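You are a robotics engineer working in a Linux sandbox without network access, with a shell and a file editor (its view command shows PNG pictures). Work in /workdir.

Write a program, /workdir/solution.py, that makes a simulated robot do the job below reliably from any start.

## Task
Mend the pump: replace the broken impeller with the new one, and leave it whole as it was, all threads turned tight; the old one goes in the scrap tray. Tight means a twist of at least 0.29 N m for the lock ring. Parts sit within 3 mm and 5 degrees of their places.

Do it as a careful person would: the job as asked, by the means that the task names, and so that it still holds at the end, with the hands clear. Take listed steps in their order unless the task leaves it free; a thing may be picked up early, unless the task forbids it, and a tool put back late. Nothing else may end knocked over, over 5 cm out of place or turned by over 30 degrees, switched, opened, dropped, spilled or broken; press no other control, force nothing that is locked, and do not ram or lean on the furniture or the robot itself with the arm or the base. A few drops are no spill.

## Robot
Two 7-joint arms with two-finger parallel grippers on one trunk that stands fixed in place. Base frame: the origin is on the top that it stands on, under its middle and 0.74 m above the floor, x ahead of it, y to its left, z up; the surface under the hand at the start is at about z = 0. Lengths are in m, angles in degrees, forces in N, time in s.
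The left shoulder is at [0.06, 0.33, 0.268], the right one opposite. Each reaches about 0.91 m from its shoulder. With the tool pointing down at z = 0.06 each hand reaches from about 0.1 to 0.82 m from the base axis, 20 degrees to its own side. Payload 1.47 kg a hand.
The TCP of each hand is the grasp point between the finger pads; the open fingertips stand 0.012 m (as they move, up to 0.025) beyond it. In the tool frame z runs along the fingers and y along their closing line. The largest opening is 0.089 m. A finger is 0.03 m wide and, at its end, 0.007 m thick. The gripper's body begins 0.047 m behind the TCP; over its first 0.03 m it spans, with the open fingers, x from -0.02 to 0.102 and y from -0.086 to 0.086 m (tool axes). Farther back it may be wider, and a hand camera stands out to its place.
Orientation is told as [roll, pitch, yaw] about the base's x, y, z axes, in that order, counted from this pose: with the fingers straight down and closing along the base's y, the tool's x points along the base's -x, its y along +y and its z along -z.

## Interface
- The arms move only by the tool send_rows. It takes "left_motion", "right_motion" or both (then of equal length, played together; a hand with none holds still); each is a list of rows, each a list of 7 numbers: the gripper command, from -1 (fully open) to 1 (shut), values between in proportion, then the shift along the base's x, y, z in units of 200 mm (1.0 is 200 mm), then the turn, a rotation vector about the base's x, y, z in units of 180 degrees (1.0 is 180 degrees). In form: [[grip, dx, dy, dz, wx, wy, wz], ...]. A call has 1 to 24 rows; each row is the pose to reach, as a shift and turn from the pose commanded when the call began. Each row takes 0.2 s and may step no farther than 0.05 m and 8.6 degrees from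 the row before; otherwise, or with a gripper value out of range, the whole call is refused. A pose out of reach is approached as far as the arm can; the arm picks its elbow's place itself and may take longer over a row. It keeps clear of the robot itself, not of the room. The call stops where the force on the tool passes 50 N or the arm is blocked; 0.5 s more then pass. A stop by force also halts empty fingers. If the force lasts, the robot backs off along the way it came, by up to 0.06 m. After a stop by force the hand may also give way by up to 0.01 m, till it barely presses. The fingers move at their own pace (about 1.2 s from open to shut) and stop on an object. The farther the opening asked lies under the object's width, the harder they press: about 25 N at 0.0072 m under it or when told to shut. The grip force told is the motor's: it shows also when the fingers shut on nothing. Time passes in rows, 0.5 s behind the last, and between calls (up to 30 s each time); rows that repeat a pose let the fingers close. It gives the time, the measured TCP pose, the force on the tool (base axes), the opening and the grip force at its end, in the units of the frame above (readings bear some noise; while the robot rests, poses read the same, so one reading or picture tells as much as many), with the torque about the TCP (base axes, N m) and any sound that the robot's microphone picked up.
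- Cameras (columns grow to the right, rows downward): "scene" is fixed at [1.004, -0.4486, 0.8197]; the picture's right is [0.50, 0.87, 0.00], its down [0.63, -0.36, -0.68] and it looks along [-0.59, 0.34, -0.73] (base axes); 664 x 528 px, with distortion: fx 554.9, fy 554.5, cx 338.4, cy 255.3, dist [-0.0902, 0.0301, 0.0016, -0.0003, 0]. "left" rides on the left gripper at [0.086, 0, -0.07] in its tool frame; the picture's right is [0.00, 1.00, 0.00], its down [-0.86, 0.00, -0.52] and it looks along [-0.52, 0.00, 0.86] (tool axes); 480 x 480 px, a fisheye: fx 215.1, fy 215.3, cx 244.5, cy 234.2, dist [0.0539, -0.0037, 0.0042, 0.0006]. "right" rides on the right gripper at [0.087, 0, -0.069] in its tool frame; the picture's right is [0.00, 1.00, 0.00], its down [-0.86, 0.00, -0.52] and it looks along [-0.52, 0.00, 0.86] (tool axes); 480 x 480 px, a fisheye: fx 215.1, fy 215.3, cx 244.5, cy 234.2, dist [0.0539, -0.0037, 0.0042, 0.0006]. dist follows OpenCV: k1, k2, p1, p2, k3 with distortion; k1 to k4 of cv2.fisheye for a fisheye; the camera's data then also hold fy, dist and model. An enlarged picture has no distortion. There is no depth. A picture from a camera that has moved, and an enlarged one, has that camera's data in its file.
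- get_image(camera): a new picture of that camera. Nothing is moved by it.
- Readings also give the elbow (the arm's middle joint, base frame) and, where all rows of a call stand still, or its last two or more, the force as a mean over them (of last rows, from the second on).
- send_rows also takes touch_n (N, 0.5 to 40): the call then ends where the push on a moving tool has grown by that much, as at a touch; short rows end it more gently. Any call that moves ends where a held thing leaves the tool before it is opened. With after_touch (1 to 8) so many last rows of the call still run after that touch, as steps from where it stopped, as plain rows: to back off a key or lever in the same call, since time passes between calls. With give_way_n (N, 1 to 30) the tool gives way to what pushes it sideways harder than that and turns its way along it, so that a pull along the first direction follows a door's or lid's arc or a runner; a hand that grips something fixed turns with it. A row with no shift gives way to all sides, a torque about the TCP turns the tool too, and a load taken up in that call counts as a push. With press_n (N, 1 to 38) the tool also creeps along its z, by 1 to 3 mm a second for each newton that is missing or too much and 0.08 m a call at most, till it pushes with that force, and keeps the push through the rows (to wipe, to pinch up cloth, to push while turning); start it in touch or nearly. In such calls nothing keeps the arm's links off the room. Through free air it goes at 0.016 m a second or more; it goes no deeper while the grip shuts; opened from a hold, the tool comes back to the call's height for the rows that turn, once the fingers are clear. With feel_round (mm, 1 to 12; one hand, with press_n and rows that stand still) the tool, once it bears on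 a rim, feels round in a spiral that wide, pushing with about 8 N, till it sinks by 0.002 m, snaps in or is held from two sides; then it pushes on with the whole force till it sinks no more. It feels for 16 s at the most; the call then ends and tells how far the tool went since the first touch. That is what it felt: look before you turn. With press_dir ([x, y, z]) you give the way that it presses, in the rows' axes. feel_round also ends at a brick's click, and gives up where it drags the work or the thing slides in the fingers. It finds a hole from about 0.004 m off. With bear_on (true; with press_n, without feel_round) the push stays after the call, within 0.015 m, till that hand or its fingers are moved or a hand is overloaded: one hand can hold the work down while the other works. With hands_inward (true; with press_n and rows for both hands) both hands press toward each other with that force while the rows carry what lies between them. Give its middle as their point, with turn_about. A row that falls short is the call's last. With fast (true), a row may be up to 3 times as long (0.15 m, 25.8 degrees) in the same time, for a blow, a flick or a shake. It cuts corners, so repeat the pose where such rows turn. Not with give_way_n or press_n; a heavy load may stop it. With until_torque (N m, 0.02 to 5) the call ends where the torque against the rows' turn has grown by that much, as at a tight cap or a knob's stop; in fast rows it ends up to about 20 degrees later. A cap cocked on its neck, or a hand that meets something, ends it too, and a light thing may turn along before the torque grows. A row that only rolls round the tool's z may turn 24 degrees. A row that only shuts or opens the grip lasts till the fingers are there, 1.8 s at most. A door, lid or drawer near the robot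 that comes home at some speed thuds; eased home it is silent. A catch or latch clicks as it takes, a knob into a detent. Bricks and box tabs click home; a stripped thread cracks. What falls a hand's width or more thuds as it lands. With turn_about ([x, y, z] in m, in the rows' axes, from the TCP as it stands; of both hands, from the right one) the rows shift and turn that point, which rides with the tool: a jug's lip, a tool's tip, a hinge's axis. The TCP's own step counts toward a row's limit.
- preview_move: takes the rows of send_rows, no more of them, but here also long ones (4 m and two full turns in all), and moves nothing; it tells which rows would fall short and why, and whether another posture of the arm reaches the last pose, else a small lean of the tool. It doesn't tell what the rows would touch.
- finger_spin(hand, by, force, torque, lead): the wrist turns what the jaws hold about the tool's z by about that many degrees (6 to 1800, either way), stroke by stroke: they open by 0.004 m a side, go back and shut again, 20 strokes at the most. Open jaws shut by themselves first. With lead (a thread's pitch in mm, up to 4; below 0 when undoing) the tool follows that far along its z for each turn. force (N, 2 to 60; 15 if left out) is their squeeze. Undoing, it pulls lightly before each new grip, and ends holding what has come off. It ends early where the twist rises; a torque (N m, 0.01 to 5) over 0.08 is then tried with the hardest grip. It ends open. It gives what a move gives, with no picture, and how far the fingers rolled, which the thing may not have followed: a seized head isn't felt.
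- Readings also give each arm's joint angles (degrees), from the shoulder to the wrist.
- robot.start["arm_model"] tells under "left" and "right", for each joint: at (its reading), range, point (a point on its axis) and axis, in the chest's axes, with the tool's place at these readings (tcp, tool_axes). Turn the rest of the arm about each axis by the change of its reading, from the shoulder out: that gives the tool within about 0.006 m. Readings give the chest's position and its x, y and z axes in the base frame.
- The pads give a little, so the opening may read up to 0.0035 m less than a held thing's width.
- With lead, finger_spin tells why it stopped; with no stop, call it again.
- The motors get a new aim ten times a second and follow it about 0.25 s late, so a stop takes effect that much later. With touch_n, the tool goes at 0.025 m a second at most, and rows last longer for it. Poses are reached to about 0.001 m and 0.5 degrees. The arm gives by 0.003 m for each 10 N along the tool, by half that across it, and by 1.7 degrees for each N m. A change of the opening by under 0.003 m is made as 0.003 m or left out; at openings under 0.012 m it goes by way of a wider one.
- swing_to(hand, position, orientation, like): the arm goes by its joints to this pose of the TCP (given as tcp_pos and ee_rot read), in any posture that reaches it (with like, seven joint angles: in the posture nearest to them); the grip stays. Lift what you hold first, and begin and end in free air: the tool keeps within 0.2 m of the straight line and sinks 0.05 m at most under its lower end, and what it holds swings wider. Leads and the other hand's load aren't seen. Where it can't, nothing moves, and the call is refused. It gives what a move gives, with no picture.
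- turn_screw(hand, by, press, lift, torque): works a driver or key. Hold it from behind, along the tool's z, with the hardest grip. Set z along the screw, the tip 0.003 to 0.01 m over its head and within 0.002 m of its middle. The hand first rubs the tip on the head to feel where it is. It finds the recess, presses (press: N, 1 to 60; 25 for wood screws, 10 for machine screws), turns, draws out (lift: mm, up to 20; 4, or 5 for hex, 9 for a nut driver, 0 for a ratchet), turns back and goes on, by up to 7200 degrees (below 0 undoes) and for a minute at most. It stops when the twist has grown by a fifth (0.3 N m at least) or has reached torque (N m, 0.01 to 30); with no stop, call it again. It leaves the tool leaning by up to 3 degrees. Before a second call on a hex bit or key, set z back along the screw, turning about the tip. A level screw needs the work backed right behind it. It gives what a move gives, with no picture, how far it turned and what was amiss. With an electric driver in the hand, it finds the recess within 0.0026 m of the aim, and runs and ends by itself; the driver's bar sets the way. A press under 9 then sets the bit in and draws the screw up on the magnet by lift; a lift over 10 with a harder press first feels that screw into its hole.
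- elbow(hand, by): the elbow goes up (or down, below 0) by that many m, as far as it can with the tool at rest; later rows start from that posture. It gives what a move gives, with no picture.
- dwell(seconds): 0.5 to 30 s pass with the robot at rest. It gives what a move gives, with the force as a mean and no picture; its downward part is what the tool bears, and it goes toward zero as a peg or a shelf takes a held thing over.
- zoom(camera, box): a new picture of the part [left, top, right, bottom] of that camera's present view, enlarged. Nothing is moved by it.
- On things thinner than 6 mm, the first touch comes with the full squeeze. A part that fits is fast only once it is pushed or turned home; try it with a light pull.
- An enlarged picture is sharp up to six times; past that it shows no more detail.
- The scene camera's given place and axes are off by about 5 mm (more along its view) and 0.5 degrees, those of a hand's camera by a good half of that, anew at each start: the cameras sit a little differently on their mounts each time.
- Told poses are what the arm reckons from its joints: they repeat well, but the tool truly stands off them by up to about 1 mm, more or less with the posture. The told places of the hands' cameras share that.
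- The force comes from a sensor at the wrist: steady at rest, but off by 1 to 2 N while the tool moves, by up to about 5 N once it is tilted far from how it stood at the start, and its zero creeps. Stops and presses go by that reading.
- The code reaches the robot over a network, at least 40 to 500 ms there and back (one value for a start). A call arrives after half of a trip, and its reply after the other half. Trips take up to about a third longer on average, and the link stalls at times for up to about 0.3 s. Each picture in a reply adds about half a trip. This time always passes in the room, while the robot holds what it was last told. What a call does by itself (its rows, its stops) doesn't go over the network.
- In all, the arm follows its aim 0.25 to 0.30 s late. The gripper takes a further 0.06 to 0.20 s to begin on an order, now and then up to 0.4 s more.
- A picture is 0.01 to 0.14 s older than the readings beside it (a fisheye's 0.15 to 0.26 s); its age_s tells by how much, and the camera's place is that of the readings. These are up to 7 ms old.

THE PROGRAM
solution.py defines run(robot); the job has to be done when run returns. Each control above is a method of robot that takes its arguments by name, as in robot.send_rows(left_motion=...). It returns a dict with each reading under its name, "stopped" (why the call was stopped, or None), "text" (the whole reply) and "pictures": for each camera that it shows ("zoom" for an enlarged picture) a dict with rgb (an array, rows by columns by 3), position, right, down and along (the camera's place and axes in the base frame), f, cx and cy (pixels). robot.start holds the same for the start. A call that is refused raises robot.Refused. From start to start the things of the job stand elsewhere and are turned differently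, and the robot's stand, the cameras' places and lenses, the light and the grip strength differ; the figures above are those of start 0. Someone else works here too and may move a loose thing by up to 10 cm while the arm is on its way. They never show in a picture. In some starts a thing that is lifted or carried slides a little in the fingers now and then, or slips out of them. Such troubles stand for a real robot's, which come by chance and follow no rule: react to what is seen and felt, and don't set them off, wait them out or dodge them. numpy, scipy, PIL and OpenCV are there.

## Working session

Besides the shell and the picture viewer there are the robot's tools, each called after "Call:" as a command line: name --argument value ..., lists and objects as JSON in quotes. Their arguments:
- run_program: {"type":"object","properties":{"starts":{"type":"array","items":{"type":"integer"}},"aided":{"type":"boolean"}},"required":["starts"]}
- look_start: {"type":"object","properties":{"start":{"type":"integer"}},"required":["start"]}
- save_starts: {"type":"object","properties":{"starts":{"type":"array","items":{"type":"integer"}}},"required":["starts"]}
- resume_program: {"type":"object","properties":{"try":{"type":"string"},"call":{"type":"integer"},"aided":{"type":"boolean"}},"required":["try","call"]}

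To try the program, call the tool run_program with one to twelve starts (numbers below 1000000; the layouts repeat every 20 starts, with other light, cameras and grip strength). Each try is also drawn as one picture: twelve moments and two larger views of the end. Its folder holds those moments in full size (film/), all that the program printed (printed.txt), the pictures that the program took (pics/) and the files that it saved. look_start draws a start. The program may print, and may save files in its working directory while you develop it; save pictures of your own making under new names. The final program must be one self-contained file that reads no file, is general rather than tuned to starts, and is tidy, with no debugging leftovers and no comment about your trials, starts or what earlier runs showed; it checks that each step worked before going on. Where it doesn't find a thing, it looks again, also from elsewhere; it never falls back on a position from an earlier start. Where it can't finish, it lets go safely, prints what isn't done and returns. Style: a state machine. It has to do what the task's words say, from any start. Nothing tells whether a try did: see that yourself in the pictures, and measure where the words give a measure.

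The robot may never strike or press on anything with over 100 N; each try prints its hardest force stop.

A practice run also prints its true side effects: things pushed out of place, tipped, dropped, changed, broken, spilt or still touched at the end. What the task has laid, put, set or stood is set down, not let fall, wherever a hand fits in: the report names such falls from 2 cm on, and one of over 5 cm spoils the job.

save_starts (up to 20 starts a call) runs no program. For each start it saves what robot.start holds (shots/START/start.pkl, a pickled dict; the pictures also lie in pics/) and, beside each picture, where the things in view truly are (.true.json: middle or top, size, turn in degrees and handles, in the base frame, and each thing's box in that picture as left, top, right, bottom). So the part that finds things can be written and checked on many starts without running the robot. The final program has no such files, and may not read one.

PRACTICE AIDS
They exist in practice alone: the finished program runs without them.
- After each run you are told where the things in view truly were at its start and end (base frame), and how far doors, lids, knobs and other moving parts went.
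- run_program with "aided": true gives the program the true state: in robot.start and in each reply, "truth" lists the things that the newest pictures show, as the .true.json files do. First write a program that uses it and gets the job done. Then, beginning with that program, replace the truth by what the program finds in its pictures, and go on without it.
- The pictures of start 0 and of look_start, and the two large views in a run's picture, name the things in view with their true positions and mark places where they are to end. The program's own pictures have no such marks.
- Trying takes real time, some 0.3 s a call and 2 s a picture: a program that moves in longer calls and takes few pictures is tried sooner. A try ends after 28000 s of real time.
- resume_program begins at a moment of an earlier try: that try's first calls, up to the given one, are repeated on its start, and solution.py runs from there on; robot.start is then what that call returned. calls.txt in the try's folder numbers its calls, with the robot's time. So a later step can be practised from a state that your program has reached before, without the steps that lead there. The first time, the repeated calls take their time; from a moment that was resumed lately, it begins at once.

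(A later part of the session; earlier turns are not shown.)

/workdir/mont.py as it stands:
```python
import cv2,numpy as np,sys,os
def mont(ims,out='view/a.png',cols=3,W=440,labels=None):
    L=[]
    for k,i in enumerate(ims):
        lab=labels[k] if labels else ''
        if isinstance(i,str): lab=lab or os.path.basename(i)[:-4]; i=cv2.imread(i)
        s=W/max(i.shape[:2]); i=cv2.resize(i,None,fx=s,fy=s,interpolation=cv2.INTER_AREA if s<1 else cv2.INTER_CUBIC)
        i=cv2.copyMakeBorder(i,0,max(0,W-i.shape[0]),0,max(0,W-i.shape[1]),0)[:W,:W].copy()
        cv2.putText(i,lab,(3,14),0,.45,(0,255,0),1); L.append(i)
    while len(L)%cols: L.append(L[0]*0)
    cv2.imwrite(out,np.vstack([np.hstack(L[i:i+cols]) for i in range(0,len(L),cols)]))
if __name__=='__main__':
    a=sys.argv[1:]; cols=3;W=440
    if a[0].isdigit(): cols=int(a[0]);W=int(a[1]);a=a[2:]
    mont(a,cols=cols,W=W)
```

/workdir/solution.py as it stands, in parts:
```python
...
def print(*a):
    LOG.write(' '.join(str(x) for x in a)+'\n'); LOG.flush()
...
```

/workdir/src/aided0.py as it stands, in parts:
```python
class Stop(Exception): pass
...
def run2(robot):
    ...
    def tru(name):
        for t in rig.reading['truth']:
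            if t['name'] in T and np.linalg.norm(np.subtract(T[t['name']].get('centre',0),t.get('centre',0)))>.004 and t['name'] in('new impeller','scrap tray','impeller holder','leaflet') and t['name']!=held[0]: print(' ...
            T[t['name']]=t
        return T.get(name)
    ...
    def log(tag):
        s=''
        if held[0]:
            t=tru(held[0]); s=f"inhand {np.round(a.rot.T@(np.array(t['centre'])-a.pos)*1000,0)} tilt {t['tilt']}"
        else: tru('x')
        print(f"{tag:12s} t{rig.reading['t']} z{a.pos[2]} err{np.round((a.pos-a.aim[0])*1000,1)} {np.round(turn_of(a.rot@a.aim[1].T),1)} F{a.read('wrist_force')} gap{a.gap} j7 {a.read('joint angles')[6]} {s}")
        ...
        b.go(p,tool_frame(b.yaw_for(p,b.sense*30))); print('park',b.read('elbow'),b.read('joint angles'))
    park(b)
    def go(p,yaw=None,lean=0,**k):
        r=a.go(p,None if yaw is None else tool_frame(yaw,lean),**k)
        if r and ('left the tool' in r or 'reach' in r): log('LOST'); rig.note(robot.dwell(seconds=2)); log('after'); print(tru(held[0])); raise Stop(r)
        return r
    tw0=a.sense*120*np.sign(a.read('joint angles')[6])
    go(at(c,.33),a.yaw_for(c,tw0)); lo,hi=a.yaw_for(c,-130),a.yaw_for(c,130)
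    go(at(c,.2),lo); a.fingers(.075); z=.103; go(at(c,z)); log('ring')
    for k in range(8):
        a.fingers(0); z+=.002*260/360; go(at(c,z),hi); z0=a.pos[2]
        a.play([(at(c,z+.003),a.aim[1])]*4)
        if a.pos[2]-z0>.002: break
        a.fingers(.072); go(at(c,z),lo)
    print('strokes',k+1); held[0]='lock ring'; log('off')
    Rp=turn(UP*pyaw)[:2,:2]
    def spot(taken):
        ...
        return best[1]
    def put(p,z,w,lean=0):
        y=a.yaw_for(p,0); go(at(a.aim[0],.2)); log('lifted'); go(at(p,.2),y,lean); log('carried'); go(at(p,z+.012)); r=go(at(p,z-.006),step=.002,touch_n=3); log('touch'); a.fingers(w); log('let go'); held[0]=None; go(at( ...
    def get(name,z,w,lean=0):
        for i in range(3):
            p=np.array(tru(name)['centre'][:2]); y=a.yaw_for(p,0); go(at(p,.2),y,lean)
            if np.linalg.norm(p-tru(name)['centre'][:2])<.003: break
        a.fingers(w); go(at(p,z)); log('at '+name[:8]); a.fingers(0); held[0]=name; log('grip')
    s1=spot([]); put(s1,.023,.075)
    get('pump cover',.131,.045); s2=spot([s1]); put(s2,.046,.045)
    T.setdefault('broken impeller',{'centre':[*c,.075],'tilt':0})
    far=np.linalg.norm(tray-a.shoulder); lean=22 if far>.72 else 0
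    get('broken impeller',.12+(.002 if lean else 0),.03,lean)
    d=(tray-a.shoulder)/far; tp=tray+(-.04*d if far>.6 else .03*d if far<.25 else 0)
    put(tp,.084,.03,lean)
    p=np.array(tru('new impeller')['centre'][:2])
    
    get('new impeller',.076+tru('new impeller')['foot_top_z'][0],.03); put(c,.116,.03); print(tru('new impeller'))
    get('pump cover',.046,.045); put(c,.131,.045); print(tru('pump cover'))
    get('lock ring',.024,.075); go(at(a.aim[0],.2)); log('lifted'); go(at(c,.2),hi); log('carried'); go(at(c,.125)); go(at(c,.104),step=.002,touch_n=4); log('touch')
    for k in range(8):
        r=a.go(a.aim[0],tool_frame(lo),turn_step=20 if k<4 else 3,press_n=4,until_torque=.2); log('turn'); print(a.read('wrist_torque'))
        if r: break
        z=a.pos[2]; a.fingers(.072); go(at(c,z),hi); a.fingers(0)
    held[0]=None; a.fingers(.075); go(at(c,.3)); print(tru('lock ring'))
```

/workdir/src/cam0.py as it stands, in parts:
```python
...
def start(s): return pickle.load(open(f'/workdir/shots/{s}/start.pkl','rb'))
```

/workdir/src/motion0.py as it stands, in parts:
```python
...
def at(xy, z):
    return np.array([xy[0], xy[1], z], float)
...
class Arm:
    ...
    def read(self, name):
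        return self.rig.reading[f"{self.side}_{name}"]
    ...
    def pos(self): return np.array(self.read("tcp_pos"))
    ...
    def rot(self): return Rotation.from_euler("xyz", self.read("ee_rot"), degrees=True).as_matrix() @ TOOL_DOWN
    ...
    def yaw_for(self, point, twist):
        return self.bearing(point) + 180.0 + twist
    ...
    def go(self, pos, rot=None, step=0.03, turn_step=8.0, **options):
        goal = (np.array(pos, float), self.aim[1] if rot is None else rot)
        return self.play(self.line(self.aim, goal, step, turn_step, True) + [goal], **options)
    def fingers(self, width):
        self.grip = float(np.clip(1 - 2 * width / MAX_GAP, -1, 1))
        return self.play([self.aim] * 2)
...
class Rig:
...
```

Call:
run_program --starts '[0,1,2,3,4,7,15,17]' --aided true

```text
start 0: the program ran to its end; ended at 175 s after 69 calls; force stops 0; side effects: none; picture: runs/010_start0/film.png
truly, at the start (base frame, m): new impeller middle [0.673, -0.264, 0.035], turned -25.0 degrees; pump cover middle [0.55, -0.075, 0.108], turned 0.0 degrees; lock ring middle [0.55, -0.075, 0.089], turned 0.0 degrees; pump scrap top [0.28, -0.075, 0.004], turned 0.0 degrees; leaflet middle [0.534, 0.17, 0.133], turned 4.0 degrees; scrap tray middle [0.28, -0.075, 0.015], turned 0.0 degrees; impeller holder middle [0.623, -0.22, 0.009], turned -15.0 degrees
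truly, at the end (base frame, m): new impeller middle [0.73, -0.246, 0.016], turned -176.0 degrees; pump cover middle [0.351, -0.225, 0.023], turned -3.0 degrees; lock ring middle [0.45, -0.175, 0.01], turned 87.0 degrees; broken impeller middle [0.28, -0.074, 0.039], turned 22.0 degrees; pump scrap top [0.28, -0.075, 0.004], turned 0.0 degrees; impeller holder middle [0.622, -0.22, 0.009], turned -15.0 degrees; leaflet middle [0.534, 0.17, 0.133], turned 4.0 degrees

start 1: the program ran to its end; ended at 298 s after 117 calls; force stops 0; side effects: none; picture: runs/010_start1/film.png
truly, at the start (base frame, m): new impeller middle [0.38, -0.03, 0.035], turned 90.0 degrees; pump cover middle [0.45, 0.075, 0.108], turned -180.0 degrees; lock ring middle [0.45, 0.075, 0.089], turned -180.0 degrees; pump scrap top [0.72, 0.075, 0.004], turned -180.0 degrees; leaflet middle [0.59, -0.211, 0.133], turned 173.0 degrees; impeller holder middle [0.26, 0.11, 0.009], turned -180.0 degrees
truly, at the end (base frame, m): new impeller middle [0.45, 0.075, 0.075], turned 105.0 degrees; pump cover middle [0.449, 0.076, 0.108], turned -30.0 degrees; lock ring middle [0.45, 0.075, 0.09], turned -56.0 degrees; broken impeller middle [0.683, 0.09, 0.039], turned -168.0 degrees; pump scrap top [0.72, 0.075, 0.004], turned 180.0 degrees; impeller holder middle [0.26, 0.11, 0.009], turned -180.0 degrees; leaflet middle [0.59, -0.211, 0.133], turned 173.0 degrees; scrap tray middle [0.72, 0.075, 0.015], turned 180.0 degrees

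start 2: the program ran to its end; ended at 262 s after 107 calls; force stops 0; side effects: none; picture: runs/010_start2/film.png
truly, at the start (base frame, m): new impeller middle [0.153, -0.068, 0.035], turned 30.0 degrees; pump cover middle [0.275, 0.05, 0.108], turned -90.0 degrees; lock ring middle [0.275, 0.05, 0.089], turned -90.0 degrees; broken impeller middle [0.275, 0.05, 0.075], turned -90.0 degrees; pump scrap top [0.275, 0.32, 0.004], turned -90.0 degrees; leaflet middle [0.607, 0.079, 0.133], turned -101.0 degrees; scrap tray middle [0.275, 0.32, 0.015], turned -90.0 degrees
truly, at the end (base frame, m): new impeller middle [0.276, 0.05, 0.075], turned 55.0 degrees; pump cover middle [0.275, 0.05, 0.108], turned -87.0 degrees; lock ring middle [0.275, 0.05, 0.089], turned 36.0 degrees; broken impeller middle [0.306, 0.319, 0.039], turned -41.0 degrees; pump scrap top [0.275, 0.32, 0.004], turned -90.0 degrees; impeller holder middle [0.147, -0.135, 0.009], turned -119.0 degrees; leaflet middle [0.607, 0.079, 0.133], turned -101.0 degrees; scrap tray middle [0.275, 0.32, 0.015], turned -90.0 degrees

start 3: the program ran to its end; ended at 243 s after 107 calls; force stops 0; side effects: none; picture: runs/010_start3/film.png
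truly, at the start (base frame, m): new impeller middle [0.34, 0.059, 0.035], turned 92.0 degrees; pump cover middle [0.275, 0.15, 0.108], turned -90.0 degrees; lock ring middle [0.275, 0.15, 0.089], turned -90.0 degrees; pump scrap top [0.275, 0.42, 0.004], turned -90.0 degrees; scrap tray middle [0.275, 0.42, 0.015], turned -90.0 degrees; leaflet middle [0.54, 0.147, 0.133], turned -75.0 degrees; impeller holder middle [0.24, -0.04, 0.009], turned -90.0 degrees
truly, at the end (base frame, m): new impeller middle [0.275, 0.15, 0.075], turned 96.0 degrees; pump cover middle [0.275, 0.15, 0.108], turned -90.0 degrees; lock ring middle [0.275, 0.15, 0.089], turned 128.0 degrees; broken impeller middle [0.303, 0.432, 0.039], turned -27.0 degrees; pump scrap top [0.275, 0.42, 0.004], turned -90.0 degrees; leaflet middle [0.54, 0.147, 0.133], turned -75.0 degrees; impeller holder middle [0.24, -0.04, 0.009], turned -90.0 degrees; scrap tray middle [0.275, 0.42, 0.015], turned -90.0 degrees

start 4: the program ran to its end; ended at 242 s after 106 calls; force stops 0; side effects: none; picture: runs/010_start4/film.png
truly, at the start (base frame, m): new impeller middle [0.121, -0.143, 0.035], turned 158.0 degrees; pump cover middle [0.225, 0.0, 0.108], turned -90.0 degrees; lock ring middle [0.225, 0.0, 0.089], turned -90.0 degrees; pump scrap top [0.225, 0.27, 0.004], turned -90.0 degrees; leaflet middle [0.539, 0.013, 0.133], turned -108.0 degrees; scrap tray middle [0.225, 0.27, 0.015], turned -90.0 degrees; impeller holder middle [0.19, -0.19, 0.009], turned -90.0 degrees
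truly, at the end (base frame, m): new impeller middle [0.225, 0.0, 0.075], turned 177.0 degrees; pump cover middle [0.317, 0.111, 0.023], turned -74.0 degrees; lock ring middle [0.225, 0.0, 0.089], turned 145.0 degrees; broken impeller middle [0.253, 0.259, 0.039], turned -46.0 degrees; pump scrap top [0.225, 0.27, 0.004], turned -90.0 degrees; impeller holder middle [0.19, -0.19, 0.009], turned -90.0 degrees; leaflet middle [0.539, 0.013, 0.133], turned -108.0 degrees; scrap tray middle [0.225, 0.27, 0.015], turned -90.0 degrees

start 7: the program ran to its end; ended at 127 s after 59 calls; force stops 0; side effects: pump worn is still touched; picture: runs/010_start7/film.png
truly, at the start (base frame, m): new impeller middle [0.486, 0.115, 0.039], turned 131.0 degrees; pump cover middle [0.55, 0.075, 0.108], turned 180.0 degrees; lock ring middle [0.55, 0.075, 0.089], turned 180.0 degrees; pump scrap top [0.82, 0.075, 0.004], turned 180.0 degrees; impeller holder middle [0.36, 0.11, 0.009], turned 180.0 degrees; leaflet middle [0.667, -0.222, 0.133], turned -175.0 degrees
truly, at the end (base frame, m): new impeller middle [0.486, 0.115, 0.039], turned 131.0 degrees; pump cover middle [0.661, 0.164, 0.023], turned -173.0 degrees; lock ring middle [0.549, 0.215, 0.01], turned -75.0 degrees; broken impeller middle [0.604, 0.078, 0.153], turned -178.0 degrees; pump scrap top [0.82, 0.075, 0.004], turned 180.0 degrees; scrap tray middle [0.82, 0.075, 0.015], turned 180.0 degrees; impeller holder middle [0.36, 0.11, 0.009], turned 180.0 degrees; leaflet middle [0.667, -0.222, 0.133], turned -175.0 degrees

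start 15: the program ran to its end; ended at 364 s after 136 calls; force stops 0; side effects: none; picture: runs/010_start15/film.png
truly, at the start (base frame, m): new impeller middle [0.092, 0.018, 0.035], turned -5.0 degrees; pump cover middle [0.225, 0.0, 0.108], turned -90.0 degrees; lock ring middle [0.225, 0.0, 0.089], turned -90.0 degrees; broken impeller middle [0.225, 0.0, 0.075], turned -90.0 degrees; pump scrap top [0.225, 0.27, 0.004], turned -90.0 degrees; leaflet middle [0.586, 0.038, 0.133], turned -94.0 degrees; scrap tray middle [0.225, 0.27, 0.015], turned -90.0 degrees; impeller holder middle [0.19, -0.19, 0.009], turned -90.0 degrees
truly, at the end (base frame, m): new impeller middle [0.226, 0.0, 0.075], turned 13.0 degrees; pump cover middle [0.225, 0.0, 0.108], turned 14.0 degrees; lock ring middle [0.225, 0.0, 0.09], turned 177.0 degrees; broken impeller middle [0.253, 0.26, 0.039], turned -47.0 degrees; pump scrap top [0.225, 0.27, 0.004], turned -90.0 degrees; impeller holder middle [0.19, -0.19, 0.009], turned -90.0 degrees; scrap tray middle [0.225, 0.27, 0.015], turned -90.0 degrees; leaflet middle [0.586, 0.038, 0.133], turned -94.0 degrees

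start 17: the program ran to its end; ended at 140 s after 58 calls; force stops 0; side effects: none; picture: runs/010_start17/film.png
truly, at the start (base frame, m): new impeller middle [0.079, -0.176, 0.035], turned -106.0 degrees; pump cover middle [0.225, 0.05, 0.108], turned -90.0 degrees; lock ring middle [0.225, 0.05, 0.089], turned -90.0 degrees; pump scrap top [0.225, 0.32, 0.004], turned -90.0 degrees; scrap tray middle [0.225, 0.32, 0.015], turned -90.0 degrees; leaflet middle [0.594, 0.104, 0.133], turned -95.0 degrees; impeller holder middle [0.19, -0.14, 0.009], turned -90.0 degrees
truly, at the end (base frame, m): new impeller middle [0.079, -0.176, 0.035], turned -106.0 degrees; pump cover middle [0.144, -0.041, 0.023], turned -107.0 degrees; lock ring middle [0.244, 0.171, 0.01], turned 21.0 degrees; broken impeller middle [0.225, 0.05, 0.075], turned -95.0 degrees; pump scrap top [0.225, 0.32, 0.004], turned -90.0 degrees; impeller holder middle [0.19, -0.14, 0.009], turned -90.0 degrees; scrap tray middle [0.225, 0.32, 0.015], turned -90.0 degrees; leaflet middle [0.594, 0.104, 0.133], turned -95.0 degrees
```

```bash
cd /workdir; for d in runs/010_*; do echo == $d; grep -E "MOVED|STOP|LOST|after|park|leant|reach" $d/log.txt | cut -c1-220; done
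```

```text
== runs/010_start0
park [0.051, 0.3268, 0.566] [29.1, -11.3, 7.6, 99.9, 1.6, 91.4, 28.7]
park [-0.056, 0.3781, 0.5382] [20.8, -35.1, -4.2, 116.2, -2.3, 98.8, 33.1]
LOST         t170.1 z0.1811 err[0. 0. 0.] [0. 0. 0.] F[-0.1, -0.1, -0.3] gap0.0 j7 -9.7 inhand [ 42. -11. 165.] tilt 77
after        t172.9 z0.1811 err[0.  0.1 0. ] [0.1 0.1 0. ] F[-0.3, 0.1, -0.1] gap0.0 j7 -9.8 inhand [ 59. -12. 165.] tilt 77
STOP stopped in row 5 (right hand): the held thing left the tool; the commanded pose is now the measured one
== runs/010_start1
park [0.0409, -0.327, 0.565] [24.2, -13.1, 11.6, 105.4, 2.4, 87.5, 27.9]
park [-0.061, -0.3661, 0.5381] [16.0, -35.2, -1.4, 116.4, -0.7, 98.6, 30.9]
== runs/010_start15
park [0.042, -0.329, 0.5651] [26.4, -13.1, 9.5, 105.5, 2.0, 87.5, 28.1]
park [-0.0591, -0.3722, 0.5381] [18.3, -35.2, -2.9, 116.4, -1.3, 98.7, 32.0]
== runs/010_start17
park [0.0439, -0.3259, 0.565] [24.8, -12.4, 11.4, 104.8, 2.5, 87.4, 27.8]
park [-0.0598, -0.366, 0.538] [16.1, -35.1, -1.5, 116.3, -0.7, 98.7, 31.2]
LOST         t136.1 z0.2001 err[0. 0. 0.] [0. 0. 0.] F[-0.1, 0.0, -0.2] gap0.0 j7 1.0 inhand [  0.  -0. 125.] tilt 0
after        t138.9 z0.1999 err[ 0.1  0.  -0.2] [-0.1  0.1 -0. ] F[-0.1, 0.0, 0.0] gap0.0 j7 1.0 inhand [ -0.  -0. 125.] tilt 0
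STOP stopped in row 4 (left hand): the held thing left the tool; the commanded pose is now the measured one
== runs/010_start2
park [0.1308, -0.2789, 0.5528] [32.6, 7.0, 5.3, 83.6, -0.7, 89.5, 30.5]
park [-0.054, -0.386, 0.5369] [23.7, -35.4, -6.0, 116.3, -3.5, 98.8, 34.6]
== runs/010_start3
park [0.0809, -0.296, 0.5631] [46.3, -2.5, 9.4, 93.5, 0.5, 89.1, 29.5]
park [-0.047, -0.405, 0.5359] [31.1, -35.9, -10.5, 116.2, -5.9, 99.3, 37.9]
== runs/010_start4
park [0.0121, -0.354, 0.5611] [29.1, -20.6, 2.8, 112.4, 1.0, 88.1, 29.0]
park [-0.056, -0.3768, 0.5378] [20.4, -34.9, -4.0, 116.1, -2.3, 99.0, 33.0]
== runs/010_start7
park [0.0089, -0.3541, 0.5601] [28.3, -21.2, 3.1, 112.8, 1.2, 88.4, 28.8]
park [-0.0559, -0.3758, 0.538] [19.8, -34.9, -3.8, 116.1, -1.9, 98.9, 32.6]
      ! 124.5 ['left hand out of reach, approached as far as the arm can: row 2 (row 2: the arm is stretched; short by 0.005 m and 0.0 degrees)']
LOST         t124.5 z0.2005 err[0. 0. 0.] [0. 0. 0.] F[0.0, 0.3, -0.4] gap0.0119 j7 -7.8 inhand [  4.  25. 134.] tilt 0
after        t127.1 z0.2 err[-0.2 -0.2 -0.5] [0.  0.1 0. ] F[0.2, 0.5, -0.2] gap0.0119 j7 -7.8 inhand [  4.  25. 133.] tilt 0
STOP out of reach
```

```bash
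cd /workdir; f(){ grep -v "changed by as much" $1 | sed -E 's/err\[[^]]*\] \[[^]]*\] //' | cut -c1-150; }; f runs/010_start0/log.txt | tail -8; echo; f runs/010_start4/log.txt | tail -30 | head -18; echo; f runs/010_start17/log.txt | tail -7; echo;  f runs/010_start15/log.txt | tail -26
```

```text
let go       t156.9 z0.0847 F[-0.1, -0.1, 0.2] gap0.0299 j7 2.3 inhand [176. 205.   9.] tilt 0
at new impe  t166.4 z0.0761 F[-0.2, 0.0, -0.3] gap0.0299 j7 -12.6 
grip         t168.3 z0.0763 F[-0.1, 0.0, 0.0] gap0.0119 j7 -12.6 inhand [ 0. -1. 41.] tilt 1
      ! 170.1 ['stopped in row 5 (right hand): the held thing left the tool; the commanded pose is now the measured one']
LOST         t170.1 z0.1811 F[-0.1, -0.1, -0.3] gap0.0 j7 -9.7 inhand [ 42. -11. 165.] tilt 77
after        t172.9 z0.1811 F[-0.3, 0.1, -0.1] gap0.0 j7 -9.8 inhand [ 59. -12. 165.] tilt 77
{'name': 'new impeller', 'centre': [0.73, -0.246, 0.016], 'size': [0.033, 0.033, 0.069], 'yaw': -176.0, 'tilt': 77, 'foot_top_z': [-0.01, 0.043]}
STOP stopped in row 5 (right hand): the held thing left the tool; the commanded pose is now the measured one

grip         t145.2 z0.0758 F[0.2, -0.3, 0.3] gap0.0121 j7 1.6 inhand [ 0. -0. 41.] tilt 0
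lifted       t147.0 z0.2011 F[0.3, -0.4, -0.3] gap0.0121 j7 0.2 inhand [ 0. -0. 41.] tilt 0
carried      t149.1 z0.2 F[0.1, -0.3, -0.2] gap0.0121 j7 0.7 inhand [ 1. -1. 41.] tilt 0
touch        t152.8 z0.1157 F[0.3, -0.2, 0.8] gap0.0121 j7 0.2 inhand [ 1. -0. 41.] tilt 0
let go       t154.3 z0.1156 F[0.4, -0.3, 0.2] gap0.0295 j7 0.2 inhand [ 1. -0. 41.] tilt 0
{'name': 'new impeller', 'centre': [0.225, 0.0, 0.075], 'size': [0.033, 0.033, 0.069], 'yaw': 177.0, 'tilt': 0, 'foot_top_z': [0.04, 0.109]}
at pump cov  t161.1 z0.0458 F[0.4, -0.3, 0.4] gap0.045 j7 3.3 
grip         t163.1 z0.0458 F[0.4, -0.3, 0.2] gap0.0 j7 3.3 inhand [ 55. -48.  23.] tilt 0
lifted       t165.2 z0.2002 F[0.3, -0.2, 0.1] gap0.0 j7 4.3 inhand [ 54. -47. 177.] tilt 0
carried      t167.0 z0.1996 F[0.4, 0.0, 0.3] gap0.0 j7 0.0 inhand [ -59. -132.  176.] tilt 0
touch        t170.6 z0.133 F[0.6, -0.2, 0.3] gap0.0 j7 -0.2 inhand [ -59. -132.  110.] tilt 0
let go       t172.4 z0.133 F[0.4, -0.3, 0.0] gap0.045 j7 -0.2 inhand [ -59. -132.  110.] tilt 0
{'name': 'pump cover', 'centre': [0.317, 0.111, 0.023], 'size': [0.046, 0.046, 0.046], 'yaw': -74.0, 'tilt': 0, 'foot_top_z': [0.0, 0.046]}
at lock rin  t179.5 z0.0239 F[0.3, -0.3, 0.1] gap0.0747 j7 -2.5 
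grip         t181.2 z0.024 F[0.3, -0.2, 0.8] gap0.0577 j7 -2.5 inhand [ 1. -0. 14.] tilt 0
lifted       t183.2 z0.2003 F[0.3, -0.2, 0.0] gap0.0577 j7 -2.1 inhand [ 1. -0. 13.] tilt 0
carried      t187.7 z0.2004 F[0.2, -0.3, 0.0] gap0.0577 j7 119.6 inhand [ 0.  0. 13.] tilt 0
touch        t191.9 z0.109 F[0.0, -0.4, 0.5] gap0.0577 j7 123.2 inhand [-0.  1. 14.] tilt 0

at broken i  t132.8 z0.1195 F[-0.3, 0.0, 0.0] gap0.03 j7 1.0 
grip         t134.6 z0.1196 F[-0.1, -0.2, 0.0] gap0.012 j7 1.0 inhand [ 0. -0. 45.] tilt 0
      ! 136.1 ['stopped in row 4 (left hand): the held thing left the tool; the commanded pose is now the measured one']
LOST         t136.1 z0.2001 F[-0.1, 0.0, -0.2] gap0.0 j7 1.0 inhand [  0.  -0. 125.] tilt 0
after        t138.9 z0.1999 F[-0.1, 0.0, 0.0] gap0.0 j7 1.0 inhand [ -0.  -0. 125.] tilt 0
{'centre': [np.float64(0.225), np.float64(0.05), 0.075], 'tilt': 0}
STOP stopped in row 4 (left hand): the held thing left the tool; the commanded pose is now the measured one

carried      t164.8 z0.2 F[-0.2, 0.0, 0.0] gap0.0231 j7 12.3 inhand [ 0. -1. 24.] tilt 0
touch        t167.7 z0.1376 F[-0.3, -0.3, 0.5] gap0.0231 j7 10.5 inhand [ 0. -0. 24.] tilt 0
let go       t169.1 z0.1375 F[-0.6, -0.5, 0.2] gap0.0451 j7 10.5 inhand [-0. -1. 30.] tilt 0
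{'name': 'pump cover', 'centre': [0.225, 0.0, 0.108], 'size': [0.046, 0.046, 0.046], 'yaw': -87.0, 'tilt': 0, 'foot_top_z': [0.085, 0.131]}
at lock rin  t176.1 z0.0237 F[0.1, -0.2, 0.1] gap0.0752 j7 17.4 
grip         t178.3 z0.024 F[-0.1, -0.1, 0.4] gap0.056 j7 17.3 inhand [-14.   0.  14.] tilt 0
lifted       t180.3 z0.1997 F[-0.4, -0.2, -0.2] gap0.056 j7 19.1 inhand [-14.  -0.  14.] tilt 0
carried      t184.8 z0.2 F[-0.4, 0.1, -0.1] gap0.056 j7 131.8 inhand [-14.   0.  14.] tilt 0
touch        t187.2 z0.1341 F[-0.2, -0.5, 0.2] gap0.056 j7 131.1 inhand [-15.   0.  14.] tilt 48
turn         t190.9 z0.1339 F[-0.6, -1.4, 1.1] gap0.056 j7 -125.2 inhand [-15.  -0.  14.] tilt 49
[0.01, -0.05, -0.01]
turn         t203.2 z0.1293 F[-2.4, -13.8, 3.4] gap0.0423 j7 -127.4 inhand [15.  1.  3.] tilt 63
[-0.36, 0.1, 0.07]
turn         t220.1 z0.1255 F[0.8, -3.7, 5.8] gap0.0528 j7 -128.9 inhand [-5.  0. -2.] tilt 51
[0.01, -0.09, 0.02]
turn         t235.1 z0.1173 F[0.0, -0.4, 0.5] gap0.0598 j7 -130.0 inhand [ 1.  0. -1.] tilt 29
[0.01, 0.0, 0.0]
turn         t266.4 z0.1153 F[-1.1, -2.1, 3.0] gap0.057 j7 -130.1 inhand [-1.  0. 21.] tilt 0
[0.11, 0.0, 0.03]
turn         t293.3 z0.1118 F[-7.3, -4.5, 4.3] gap0.0567 j7 -131.4 inhand [-1. -0. 20.] tilt 0
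[-0.11, 0.15, 0.04]
turn         t320.7 z0.1083 F[-13.2, -11.8, 3.3] gap0.0581 j7 -132.2 inhand [-3. -0. 17.] tilt 0
[0.04, 0.25, 0.01]
turn         t352.1 z0.1036 F[-2.9, -19.4, 1.6] gap0.056 j7 -131.9 inhand [-2. -0. 15.] tilt 0
[-0.59, 0.28, 0.0]
{'name': 'lock ring', 'centre': [0.225, 0.0, 0.09], 'size': [0.058, 0.058, 0.02], 'yaw': 177.0, 'tilt': 0, 'foot_top_z': [0.08, 0.1]}
```

```bash
cd /workdir; tail -8 runs/010_start0/calls.txt;  cat > src/e2.py <<'E'
def run(robot):
    robot.start['arm_model']={'left':{'point':[[.06,.33,0]]},'right':{'point':[[.06,-.33,0]]}}
    rig=Rig(robot); a=rig.arms['right']; a.grip=1.
    for i in range(14):
        r=a.go(a.aim[0]+[0,0,.008],step=.004)
        t=[t for t in rig.reading['truth'] if t['name']=='new impeller'][0]
        print(rig.reading['t'],a.pos[2],a.gap,a.read('finger_force'),t['centre'],t['tilt'])
        if r: break
E
cat src/motion0.py src/e2.py > solution.py
```

```text
62 164.2 s send_rows
63 166.4 s send_rows
64 168.3 s send_rows
65 170.1 s send_rows
66 172.9 s dwell
67 173.3 s get_image
68 173.9 s get_image
69 174.5 s get_image
```

Call:
resume_program --try "010_start0" --call 64 --aided true

```text
start 0: the program ran to its end; ended at 192 s after 14 calls; force stops 0; side effects: pump impeller is still touched; picture: runs/011_start0/film.png
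truly, at the start (base frame, m): new impeller middle [0.673, -0.264, 0.035], turned -25.0 degrees; pump cover middle [0.55, -0.075, 0.108], turned 0.0 degrees; lock ring middle [0.55, -0.075, 0.089], turned 0.0 degrees; pump scrap top [0.28, -0.075, 0.004], turned 0.0 degrees; leaflet middle [0.534, 0.17, 0.133], turned 4.0 degrees; scrap tray middle [0.28, -0.075, 0.015], turned 0.0 degrees; impeller holder middle [0.623, -0.22, 0.009], turned -15.0 degrees
truly, at the end (base frame, m): new impeller middle [0.672, -0.265, 0.138], turned -21.0 degrees; pump cover middle [0.351, -0.225, 0.023], turned -3.0 degrees; lock ring middle [0.45, -0.175, 0.01], turned 87.0 degrees; broken impeller middle [0.28, -0.074, 0.039], turned 22.0 degrees; pump scrap top [0.28, -0.075, 0.004], turned 0.0 degrees; impeller holder middle [0.623, -0.22, 0.009], turned -15.0 degrees; leaflet middle [0.534, 0.17, 0.133], turned 4.0 degrees
169.8 0.0839 0.0119 15.8 [0.673, -0.265, 0.035] 1
171.5 0.0919 0.0119 24.5 [0.672, -0.265, 0.043] 1
173.2 0.1007 0.0119 24.9 [0.673, -0.264, 0.051] 1
174.9 0.1084 0.0119 24.7 [0.673, -0.264, 0.059] 1
176.6 0.1163 0.0119 24.7 [0.673, -0.265, 0.067] 1
178.3 0.1243 0.0119 24.8 [0.673, -0.265, 0.075] 1
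180.0 0.1317 0.0119 24.4 [0.672, -0.265, 0.082] 1
181.7 0.1401 0.0119 25.0 [0.673, -0.264, 0.091] 1
183.5 0.1481 0.0119 24.2 [0.672, -0.264, 0.099] 1
185.2 0.1559 0.0119 24.5 [0.672, -0.265, 0.107] 1
186.9 0.1641 0.0119 25.0 [0.672, -0.264, 0.115] 1
188.7 0.1725 0.0119 24.6 [0.673, -0.265, 0.123] 1
190.3 0.1801 0.0119 25.0 [0.673, -0.265, 0.131] 1
192.0 0.1878 0.0119 24.8 [0.672, -0.265, 0.139] 0
```

```bash
cd /workdir; python3 mont.py 3 520 $(ls runs/010_start0/pics/*.png | tail -3)
```

```text
(no output)
```

View /workdir/view/a.png

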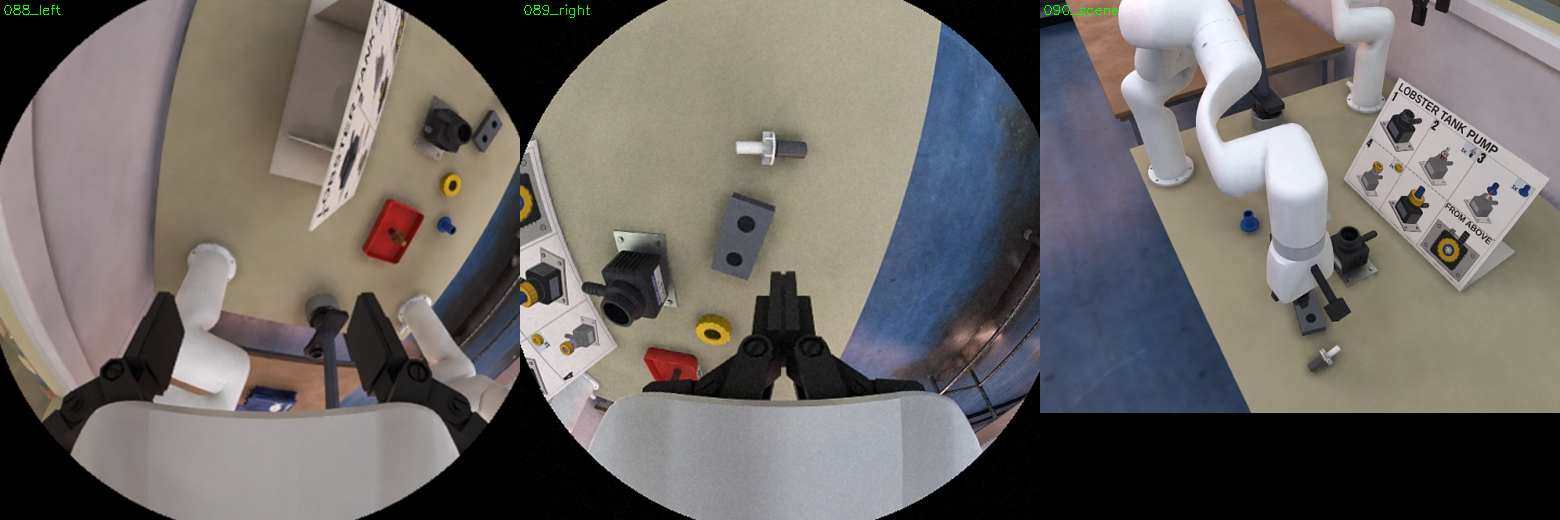

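```bash
cd /workdir; python3 - <<'E'
s=open('src/aided0.py').read()
a=s.index("    def put(p,z,w,lean=0):"); b=s.index("    s1=spot([])")
s=s[:a]+'''    def chk(tag):
        t=tru(held[0])
        if 'size' not in t: return
        o=a.rot.T@(np.array(t['centre'])-a.pos)*1000
        if off[0] is not None and (np.linalg.norm(o-off[0])>2 or t['tilt']>2): print('   SLID',held[0],tag,rig.reading['t'],a.pos,np.round(o-off[0]),t['tilt'],a.read('finger_force')); off[0]=o
        if off[0] is None: off[0]=o
    off=[None]
    def lift():
        off[0]=None; chk('0'); z=a.aim[0][2]
        go(at(a.aim[0],z+.02),step=.005); chk('2cm'); go(at(a.aim[0],z+.06),step=.01); chk('6cm'); go(at(a.aim[0],.2),step=.02); chk('top')
    def put(p,z,w,lean=0):
        y=a.yaw_for(p,0); lift(); go(at(p,.2),y,lean,step=.02); chk('carried'); go(at(p,z+.025),step=.015); chk('low'); r=go(at(p,z-.006),step=.003,touch_n=3); log('touch'); a.fingers(w); held[0]=None; go(at(p,.2))
    def get(name,z,w,lean=0):
        a.fingers(w)
        for i in range(3):
            p=np.array(tru(name)['centre'][:2]); y=a.yaw_for(p,0); ok=True
            for h in (.2,z+.11,z+.08,z+.06,z+.04,z+.02,z):
                if h>.2: continue
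                go(at(p,h),y,lean)
                if np.linalg.norm(p-tru(name)['centre'][:2])>.003:
                    print('   SHIFTED',name,'tcp above grasp',round(h-z,3),p,tru(name)['centre'],tru(name)['tilt']); ok=False; go(at(p,.2)); break
            if ok: break
        a.fingers(0); held[0]=name; log('grip')
'''+s[b:]
s=s.replace("go(at(a.aim[0],.2)); log('lifted'); go(at(c,.2),hi); log('carried'); go(at(c,.125));","lift(); go(at(c,.2),hi,step=.02); chk('carried'); go(at(c,.125),step=.015); chk('low');")
s=s.replace("get('new impeller',.076","get('new impeller',.072").replace("put(c,.116,.03)","put(c,.123,.03)").replace("get('broken impeller',.12+","get('broken impeller',.118+").replace("if r: break\n        z=a.pos[2]; a.fingers(.072)","if r or k==1: break\n        z=a.pos[2]; a.fingers(.072)")
s=s.replace("    go(at(c,.2),lo); a.fingers(.075)","    go(at(c,.2),lo); robot.get_image(camera=side); a.fingers(.075)").replace("    T.setdefault('broken","    robot.get_image(camera=side); T.setdefault('broken").replace("lean=22 if far>.72 else 0","lean=-22 if far>.72 else 0")
open('src/aided0.py','w').write(s)
E
cat src/motion0.py src/aided0.py > solution.py
```

```text
(no output)
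```

Call:
run_program --starts '[5,6,7,8,9,10,11,12,13,14,16,17]' --aided true

```text
start 5: the program ran to its end; ended at 285 s after 137 calls; force stops 0; side effects: none; picture: runs/012_start5/film.png
truly, at the start (base frame, m): new impeller middle [0.218, -0.072, 0.035], turned 117.0 degrees; pump cover middle [0.275, 0.1, 0.108], turned -90.0 degrees; lock ring middle [0.275, 0.1, 0.089], turned -90.0 degrees; broken impeller middle [0.275, 0.1, 0.075], turned -90.0 degrees; pump scrap top [0.275, 0.37, 0.004], turned -90.0 degrees; scrap tray middle [0.275, 0.37, 0.015], turned -90.0 degrees; leaflet middle [0.488, 0.224, 0.133], turned -89.0 degrees; impeller holder middle [0.262, -0.07, 0.009], turned -124.0 degrees
truly, at the end (base frame, m): new impeller middle [0.274, 0.1, 0.075], turned 141.0 degrees; pump cover middle [0.275, 0.1, 0.108], turned -68.0 degrees; lock ring middle [0.275, 0.1, 0.093], turned -32.0 degrees; broken impeller middle [0.305, 0.375, 0.039], turned -33.0 degrees; pump scrap top [0.275, 0.37, 0.004], turned -90.0 degrees; leaflet middle [0.488, 0.224, 0.133], turned -89.0 degrees; impeller holder middle [0.262, -0.07, 0.009], turned -124.0 degrees; scrap tray middle [0.275, 0.37, 0.015], turned -90.0 degrees

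start 6: the program ran to its end; ended at 286 s after 131 calls; force stops 0; side effects: none; picture: runs/012_start6/film.png
truly, at the start (base frame, m): new impeller middle [0.661, -0.285, 0.035], turned 0.0 degrees; pump cover middle [0.55, -0.075, 0.108], turned 0.0 degrees; lock ring middle [0.55, -0.075, 0.089], turned 0.0 degrees; pump scrap top [0.28, -0.075, 0.004], turned 0.0 degrees; scrap tray middle [0.28, -0.075, 0.015], turned 0.0 degrees
truly, at the end (base frame, m): new impeller middle [0.55, -0.075, 0.075], turned 19.0 degrees; pump cover middle [0.55, -0.075, 0.108], turned 2.0 degrees; lock ring middle [0.55, -0.075, 0.092], turned 60.0 degrees; broken impeller middle [0.28, -0.074, 0.039], turned 21.0 degrees; pump scrap top [0.28, -0.075, 0.004], turned 0.0 degrees; impeller holder middle [0.74, -0.11, 0.009], turned 0.0 degrees; scrap tray middle [0.28, -0.075, 0.015], turned 0.0 degrees; leaflet middle [0.652, 0.295, 0.133], turned 20.0 degrees

start 7: the program ran to its end; ended at 250 s after 130 calls; force stops 0; side effects: none; picture: runs/012_start7/film.png
truly, at the start (base frame, m): new impeller middle [0.486, 0.115, 0.039], turned 131.0 degrees; pump cover middle [0.55, 0.075, 0.108], turned 180.0 degrees; lock ring middle [0.55, 0.075, 0.089], turned 180.0 degrees; pump scrap top [0.82, 0.075, 0.004], turned 180.0 degrees; impeller holder middle [0.36, 0.11, 0.009], turned 180.0 degrees; leaflet middle [0.667, -0.222, 0.133], turned -175.0 degrees
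truly, at the end (base frame, m): new impeller middle [0.55, 0.075, 0.075], turned 128.0 degrees; pump cover middle [0.55, 0.076, 0.108], turned 177.0 degrees; lock ring middle [0.55, 0.075, 0.092], turned -128.0 degrees; broken impeller middle [0.782, 0.087, 0.039], turned -171.0 degrees; pump scrap top [0.82, 0.075, 0.004], turned 180.0 degrees; impeller holder middle [0.36, 0.11, 0.009], turned 180.0 degrees; leaflet middle [0.667, -0.222, 0.133], turned -175.0 degrees; scrap tray middle [0.82, 0.075, 0.015], turned 180.0 degrees

start 8: the program ran to its end; ended at 315 s after 137 calls; force stops 0; side effects: none; picture: runs/012_start8/film.png
truly, at the start (base frame, m): new impeller middle [0.387, 0.033, 0.035], turned -13.0 degrees; pump cover middle [0.275, 0.1, 0.108], turned -90.0 degrees; lock ring middle [0.275, 0.1, 0.089], turned -90.0 degrees; broken impeller middle [0.275, 0.1, 0.075], turned -90.0 degrees; pump scrap top [0.275, 0.37, 0.004], turned -90.0 degrees; scrap tray middle [0.275, 0.37, 0.015], turned -90.0 degrees; impeller holder middle [0.24, -0.09, 0.009], turned -90.0 degrees
truly, at the end (base frame, m): new impeller middle [0.275, 0.1, 0.075], turned -19.0 degrees; pump cover middle [0.275, 0.1, 0.108], turned -90.0 degrees; lock ring middle [0.275, 0.1, 0.093], turned -152.0 degrees; broken impeller middle [0.305, 0.376, 0.039], turned -32.0 degrees; pump scrap top [0.275, 0.37, 0.004], turned -90.0 degrees; impeller holder middle [0.24, -0.09, 0.009], turned -90.0 degrees; scrap tray middle [0.275, 0.37, 0.015], turned -90.0 degrees; leaflet middle [0.635, 0.161, 0.133], turned -100.0 degrees

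start 9: the program ran to its end; ended at 265 s after 131 calls; force stops 0; side effects: none; picture: runs/012_start9/film.png
truly, at the start (base frame, m): new impeller middle [0.439, -0.04, 0.035], turned -122.0 degrees; pump cover middle [0.55, -0.075, 0.108], turned 0.0 degrees; lock ring middle [0.55, -0.075, 0.089], turned 0.0 degrees; pump scrap top [0.28, -0.075, 0.004], turned 0.0 degrees; scrap tray middle [0.28, -0.075, 0.015], turned 0.0 degrees; leaflet middle [0.677, 0.205, 0.133], turned -14.0 degrees
truly, at the end (base frame, m): new impeller middle [0.55, -0.075, 0.075], turned -131.0 degrees; pump cover middle [0.55, -0.075, 0.108], turned 4.0 degrees; lock ring middle [0.55, -0.075, 0.093], turned 62.0 degrees; broken impeller middle [0.28, -0.075, 0.039], turned 22.0 degrees; pump scrap top [0.28, -0.075, 0.004], turned 0.0 degrees; impeller holder middle [0.74, -0.11, 0.009], turned 0.0 degrees; leaflet middle [0.677, 0.205, 0.133], turned -14.0 degrees; scrap tray middle [0.28, -0.075, 0.015], turned 0.0 degrees

start 10: the program ran to its end; ended at 295 s after 131 calls; force stops 0; side effects: none; picture: runs/012_start10/film.png
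truly, at the start (base frame, m): new impeller middle [0.148, 0.019, 0.035], turned -154.0 degrees; pump cover middle [0.275, 0.1, 0.108], turned -90.0 degrees; lock ring middle [0.275, 0.1, 0.089], turned -90.0 degrees; pump scrap top [0.275, 0.37, 0.004], turned -90.0 degrees; leaflet middle [0.504, -0.019, 0.133], turned -96.0 degrees; scrap tray middle [0.275, 0.37, 0.015], turned -90.0 degrees; impeller holder middle [0.24, -0.09, 0.009], turned -90.0 degrees
truly, at the end (base frame, m): new impeller middle [0.276, 0.1, 0.075], turned -128.0 degrees; pump cover middle [0.275, 0.1, 0.108], turned -90.0 degrees; lock ring middle [0.275, 0.1, 0.092], turned -32.0 degrees; broken impeller middle [0.304, 0.375, 0.039], turned -33.0 degrees; pump scrap top [0.275, 0.37, 0.004], turned -90.0 degrees; leaflet middle [0.504, -0.019, 0.133], turned -96.0 degrees; impeller holder middle [0.24, -0.09, 0.009], turned -90.0 degrees; scrap tray middle [0.275, 0.37, 0.015], turned -90.0 degrees

start 11: the program ran to its end; ended at 287 s after 130 calls; force stops 0; side effects: none; picture: runs/012_start11/film.png
truly, at the start (base frame, m): new impeller middle [0.195, -0.051, 0.035], turned 154.0 degrees; pump cover middle [0.225, 0.05, 0.108], turned -90.0 degrees; lock ring middle [0.225, 0.05, 0.089], turned -90.0 degrees; pump scrap top [0.225, 0.32, 0.004], turned -90.0 degrees; leaflet middle [0.543, 0.108, 0.133], turned -89.0 degrees; scrap tray middle [0.225, 0.32, 0.015], turned -90.0 degrees; impeller holder middle [0.19, -0.14, 0.009], turned -90.0 degrees
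truly, at the end (base frame, m): new impeller middle [0.225, 0.05, 0.075], turned 165.0 degrees; pump cover middle [0.225, 0.05, 0.108], turned 172.0 degrees; lock ring middle [0.225, 0.05, 0.094], turned -31.0 degrees; broken impeller middle [0.256, 0.318, 0.039], turned -34.0 degrees; pump scrap top [0.225, 0.32, 0.004], turned -90.0 degrees; impeller holder middle [0.19, -0.14, 0.009], turned -90.0 degrees; leaflet middle [0.543, 0.108, 0.133], turned -89.0 degrees; scrap tray middle [0.225, 0.32, 0.015], turned -90.0 degrees

start 12: the program ran to its end; ended at 285 s after 131 calls; force stops 0; side effects: none; picture: runs/012_start12/film.png
truly, at the start (base frame, m): new impeller middle [0.66, 0.002, 0.035], turned -161.0 degrees; pump cover middle [0.55, -0.075, 0.108], turned 0.0 degrees; lock ring middle [0.55, -0.075, 0.089], turned 0.0 degrees; pump scrap top [0.28, -0.075, 0.004], turned 0.0 degrees; leaflet middle [0.513, 0.177, 0.133], turned 12.0 degrees; scrap tray middle [0.28, -0.075, 0.015], turned 0.0 degrees
truly, at the end (base frame, m): new impeller middle [0.55, -0.075, 0.075], turned -154.0 degrees; pump cover middle [0.55, -0.075, 0.108], turned -140.0 degrees; lock ring middle [0.55, -0.075, 0.094], turned 64.0 degrees; broken impeller middle [0.28, -0.075, 0.039], turned 21.0 degrees; pump scrap top [0.28, -0.075, 0.004], turned 0.0 degrees; leaflet middle [0.513, 0.177, 0.133], turned 12.0 degrees; impeller holder middle [0.74, -0.11, 0.009], turned 0.0 degrees; scrap tray middle [0.28, -0.075, 0.015], turned 0.0 degrees

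start 13: the program ran to its end; ended at 282 s after 131 calls; force stops 0; side effects: none; picture: runs/012_start13/film.png
truly, at the start (base frame, m): new impeller middle [0.315, 0.131, 0.035], turned 42.0 degrees; pump cover middle [0.225, 0.05, 0.108], turned -90.0 degrees; lock ring middle [0.225, 0.05, 0.089], turned -90.0 degrees; broken impeller middle [0.225, 0.05, 0.075], turned -90.0 degrees; pump scrap top [0.225, 0.32, 0.004], turned -90.0 degrees; leaflet middle [0.591, 0.115, 0.133], turned -84.0 degrees; scrap tray middle [0.225, 0.32, 0.015], turned -90.0 degrees
truly, at the end (base frame, m): new impeller middle [0.225, 0.05, 0.075], turned 21.0 degrees; pump cover middle [0.225, 0.05, 0.108], turned -89.0 degrees; lock ring middle [0.225, 0.05, 0.093], turned -30.0 degrees; broken impeller middle [0.256, 0.318, 0.039], turned -34.0 degrees; pump scrap top [0.225, 0.32, 0.004], turned -90.0 degrees; impeller holder middle [0.19, -0.14, 0.009], turned -90.0 degrees; scrap tray middle [0.225, 0.32, 0.015], turned -90.0 degrees; leaflet middle [0.591, 0.115, 0.133], turned -84.0 degrees

start 14: the program ran to its end; ended at 319 s after 135 calls; force stops 0; side effects: none; picture: runs/012_start14/film.png
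truly, at the start (base frame, m): new impeller middle [0.134, 0.055, 0.035], turned 168.0 degrees; pump cover middle [0.225, 0.0, 0.108], turned -90.0 degrees; lock ring middle [0.225, 0.0, 0.089], turned -90.0 degrees; broken impeller middle [0.225, 0.0, 0.075], turned -90.0 degrees; pump scrap top [0.225, 0.27, 0.004], turned -90.0 degrees; scrap tray middle [0.225, 0.27, 0.015], turned -90.0 degrees; leaflet middle [0.567, 0.065, 0.133], turned -102.0 degrees; impeller holder middle [0.19, -0.19, 0.009], turned -90.0 degrees
truly, at the end (base frame, m): new impeller middle [0.225, 0.001, 0.075], turned 176.0 degrees; pump cover middle [0.225, 0.001, 0.108], turned -89.0 degrees; lock ring middle [0.225, 0.0, 0.093], turned -22.0 degrees; broken impeller middle [0.255, 0.26, 0.039], turned -46.0 degrees; pump scrap top [0.225, 0.27, 0.004], turned -90.0 degrees; impeller holder middle [0.19, -0.19, 0.009], turned -90.0 degrees; scrap tray middle [0.225, 0.27, 0.015], turned -90.0 degrees; leaflet middle [0.567, 0.065, 0.133], turned -102.0 degrees

start 16: the program ran to its end; ended at 256 s after 130 calls; force stops 0; side effects: none; picture: runs/012_start16/film.png
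truly, at the start (base frame, m): new impeller middle [0.427, 0.241, 0.035], turned -45.0 degrees; pump cover middle [0.45, 0.075, 0.108], turned 180.0 degrees; lock ring middle [0.45, 0.075, 0.089], turned 180.0 degrees; pump scrap top [0.72, 0.075, 0.004], turned 180.0 degrees; leaflet middle [0.478, -0.282, 0.133], turned -163.0 degrees; impeller holder middle [0.371, 0.21, 0.009], turned -147.0 degrees
truly, at the end (base frame, m): new impeller middle [0.45, 0.075, 0.075], turned -62.0 degrees; pump cover middle [0.449, 0.074, 0.108], turned 147.0 degrees; lock ring middle [0.45, 0.075, 0.094], turned -109.0 degrees; broken impeller middle [0.683, 0.091, 0.039], turned -168.0 degrees; pump scrap top [0.72, 0.075, 0.004], turned 180.0 degrees; impeller holder middle [0.371, 0.21, 0.009], turned -147.0 degrees; leaflet middle [0.478, -0.282, 0.133], turned -163.0 degrees; scrap tray middle [0.72, 0.075, 0.015], turned 180.0 degrees

start 17: the program ran to its end; ended at 181 s after 80 calls; force stops 0; side effects: none; picture: runs/012_start17/film.png
truly, at the start (base frame, m): new impeller middle [0.079, -0.176, 0.035], turned -106.0 degrees; pump cover middle [0.225, 0.05, 0.108], turned -90.0 degrees; lock ring middle [0.225, 0.05, 0.089], turned -90.0 degrees; pump scrap top [0.225, 0.32, 0.004], turned -90.0 degrees; scrap tray middle [0.225, 0.32, 0.015], turned -90.0 degrees; leaflet middle [0.594, 0.104, 0.133], turned -95.0 degrees; impeller holder middle [0.19, -0.14, 0.009], turned -90.0 degrees
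truly, at the end (base frame, m): new impeller middle [0.079, -0.176, 0.035], turned -106.0 degrees; pump cover middle [0.144, -0.041, 0.023], turned -106.0 degrees; lock ring middle [0.244, 0.171, 0.01], turned 21.0 degrees; broken impeller middle [0.256, 0.318, 0.039], turned -32.0 degrees; pump scrap top [0.225, 0.32, 0.004], turned -90.0 degrees; impeller holder middle [0.19, -0.14, 0.009], turned -90.0 degrees
```

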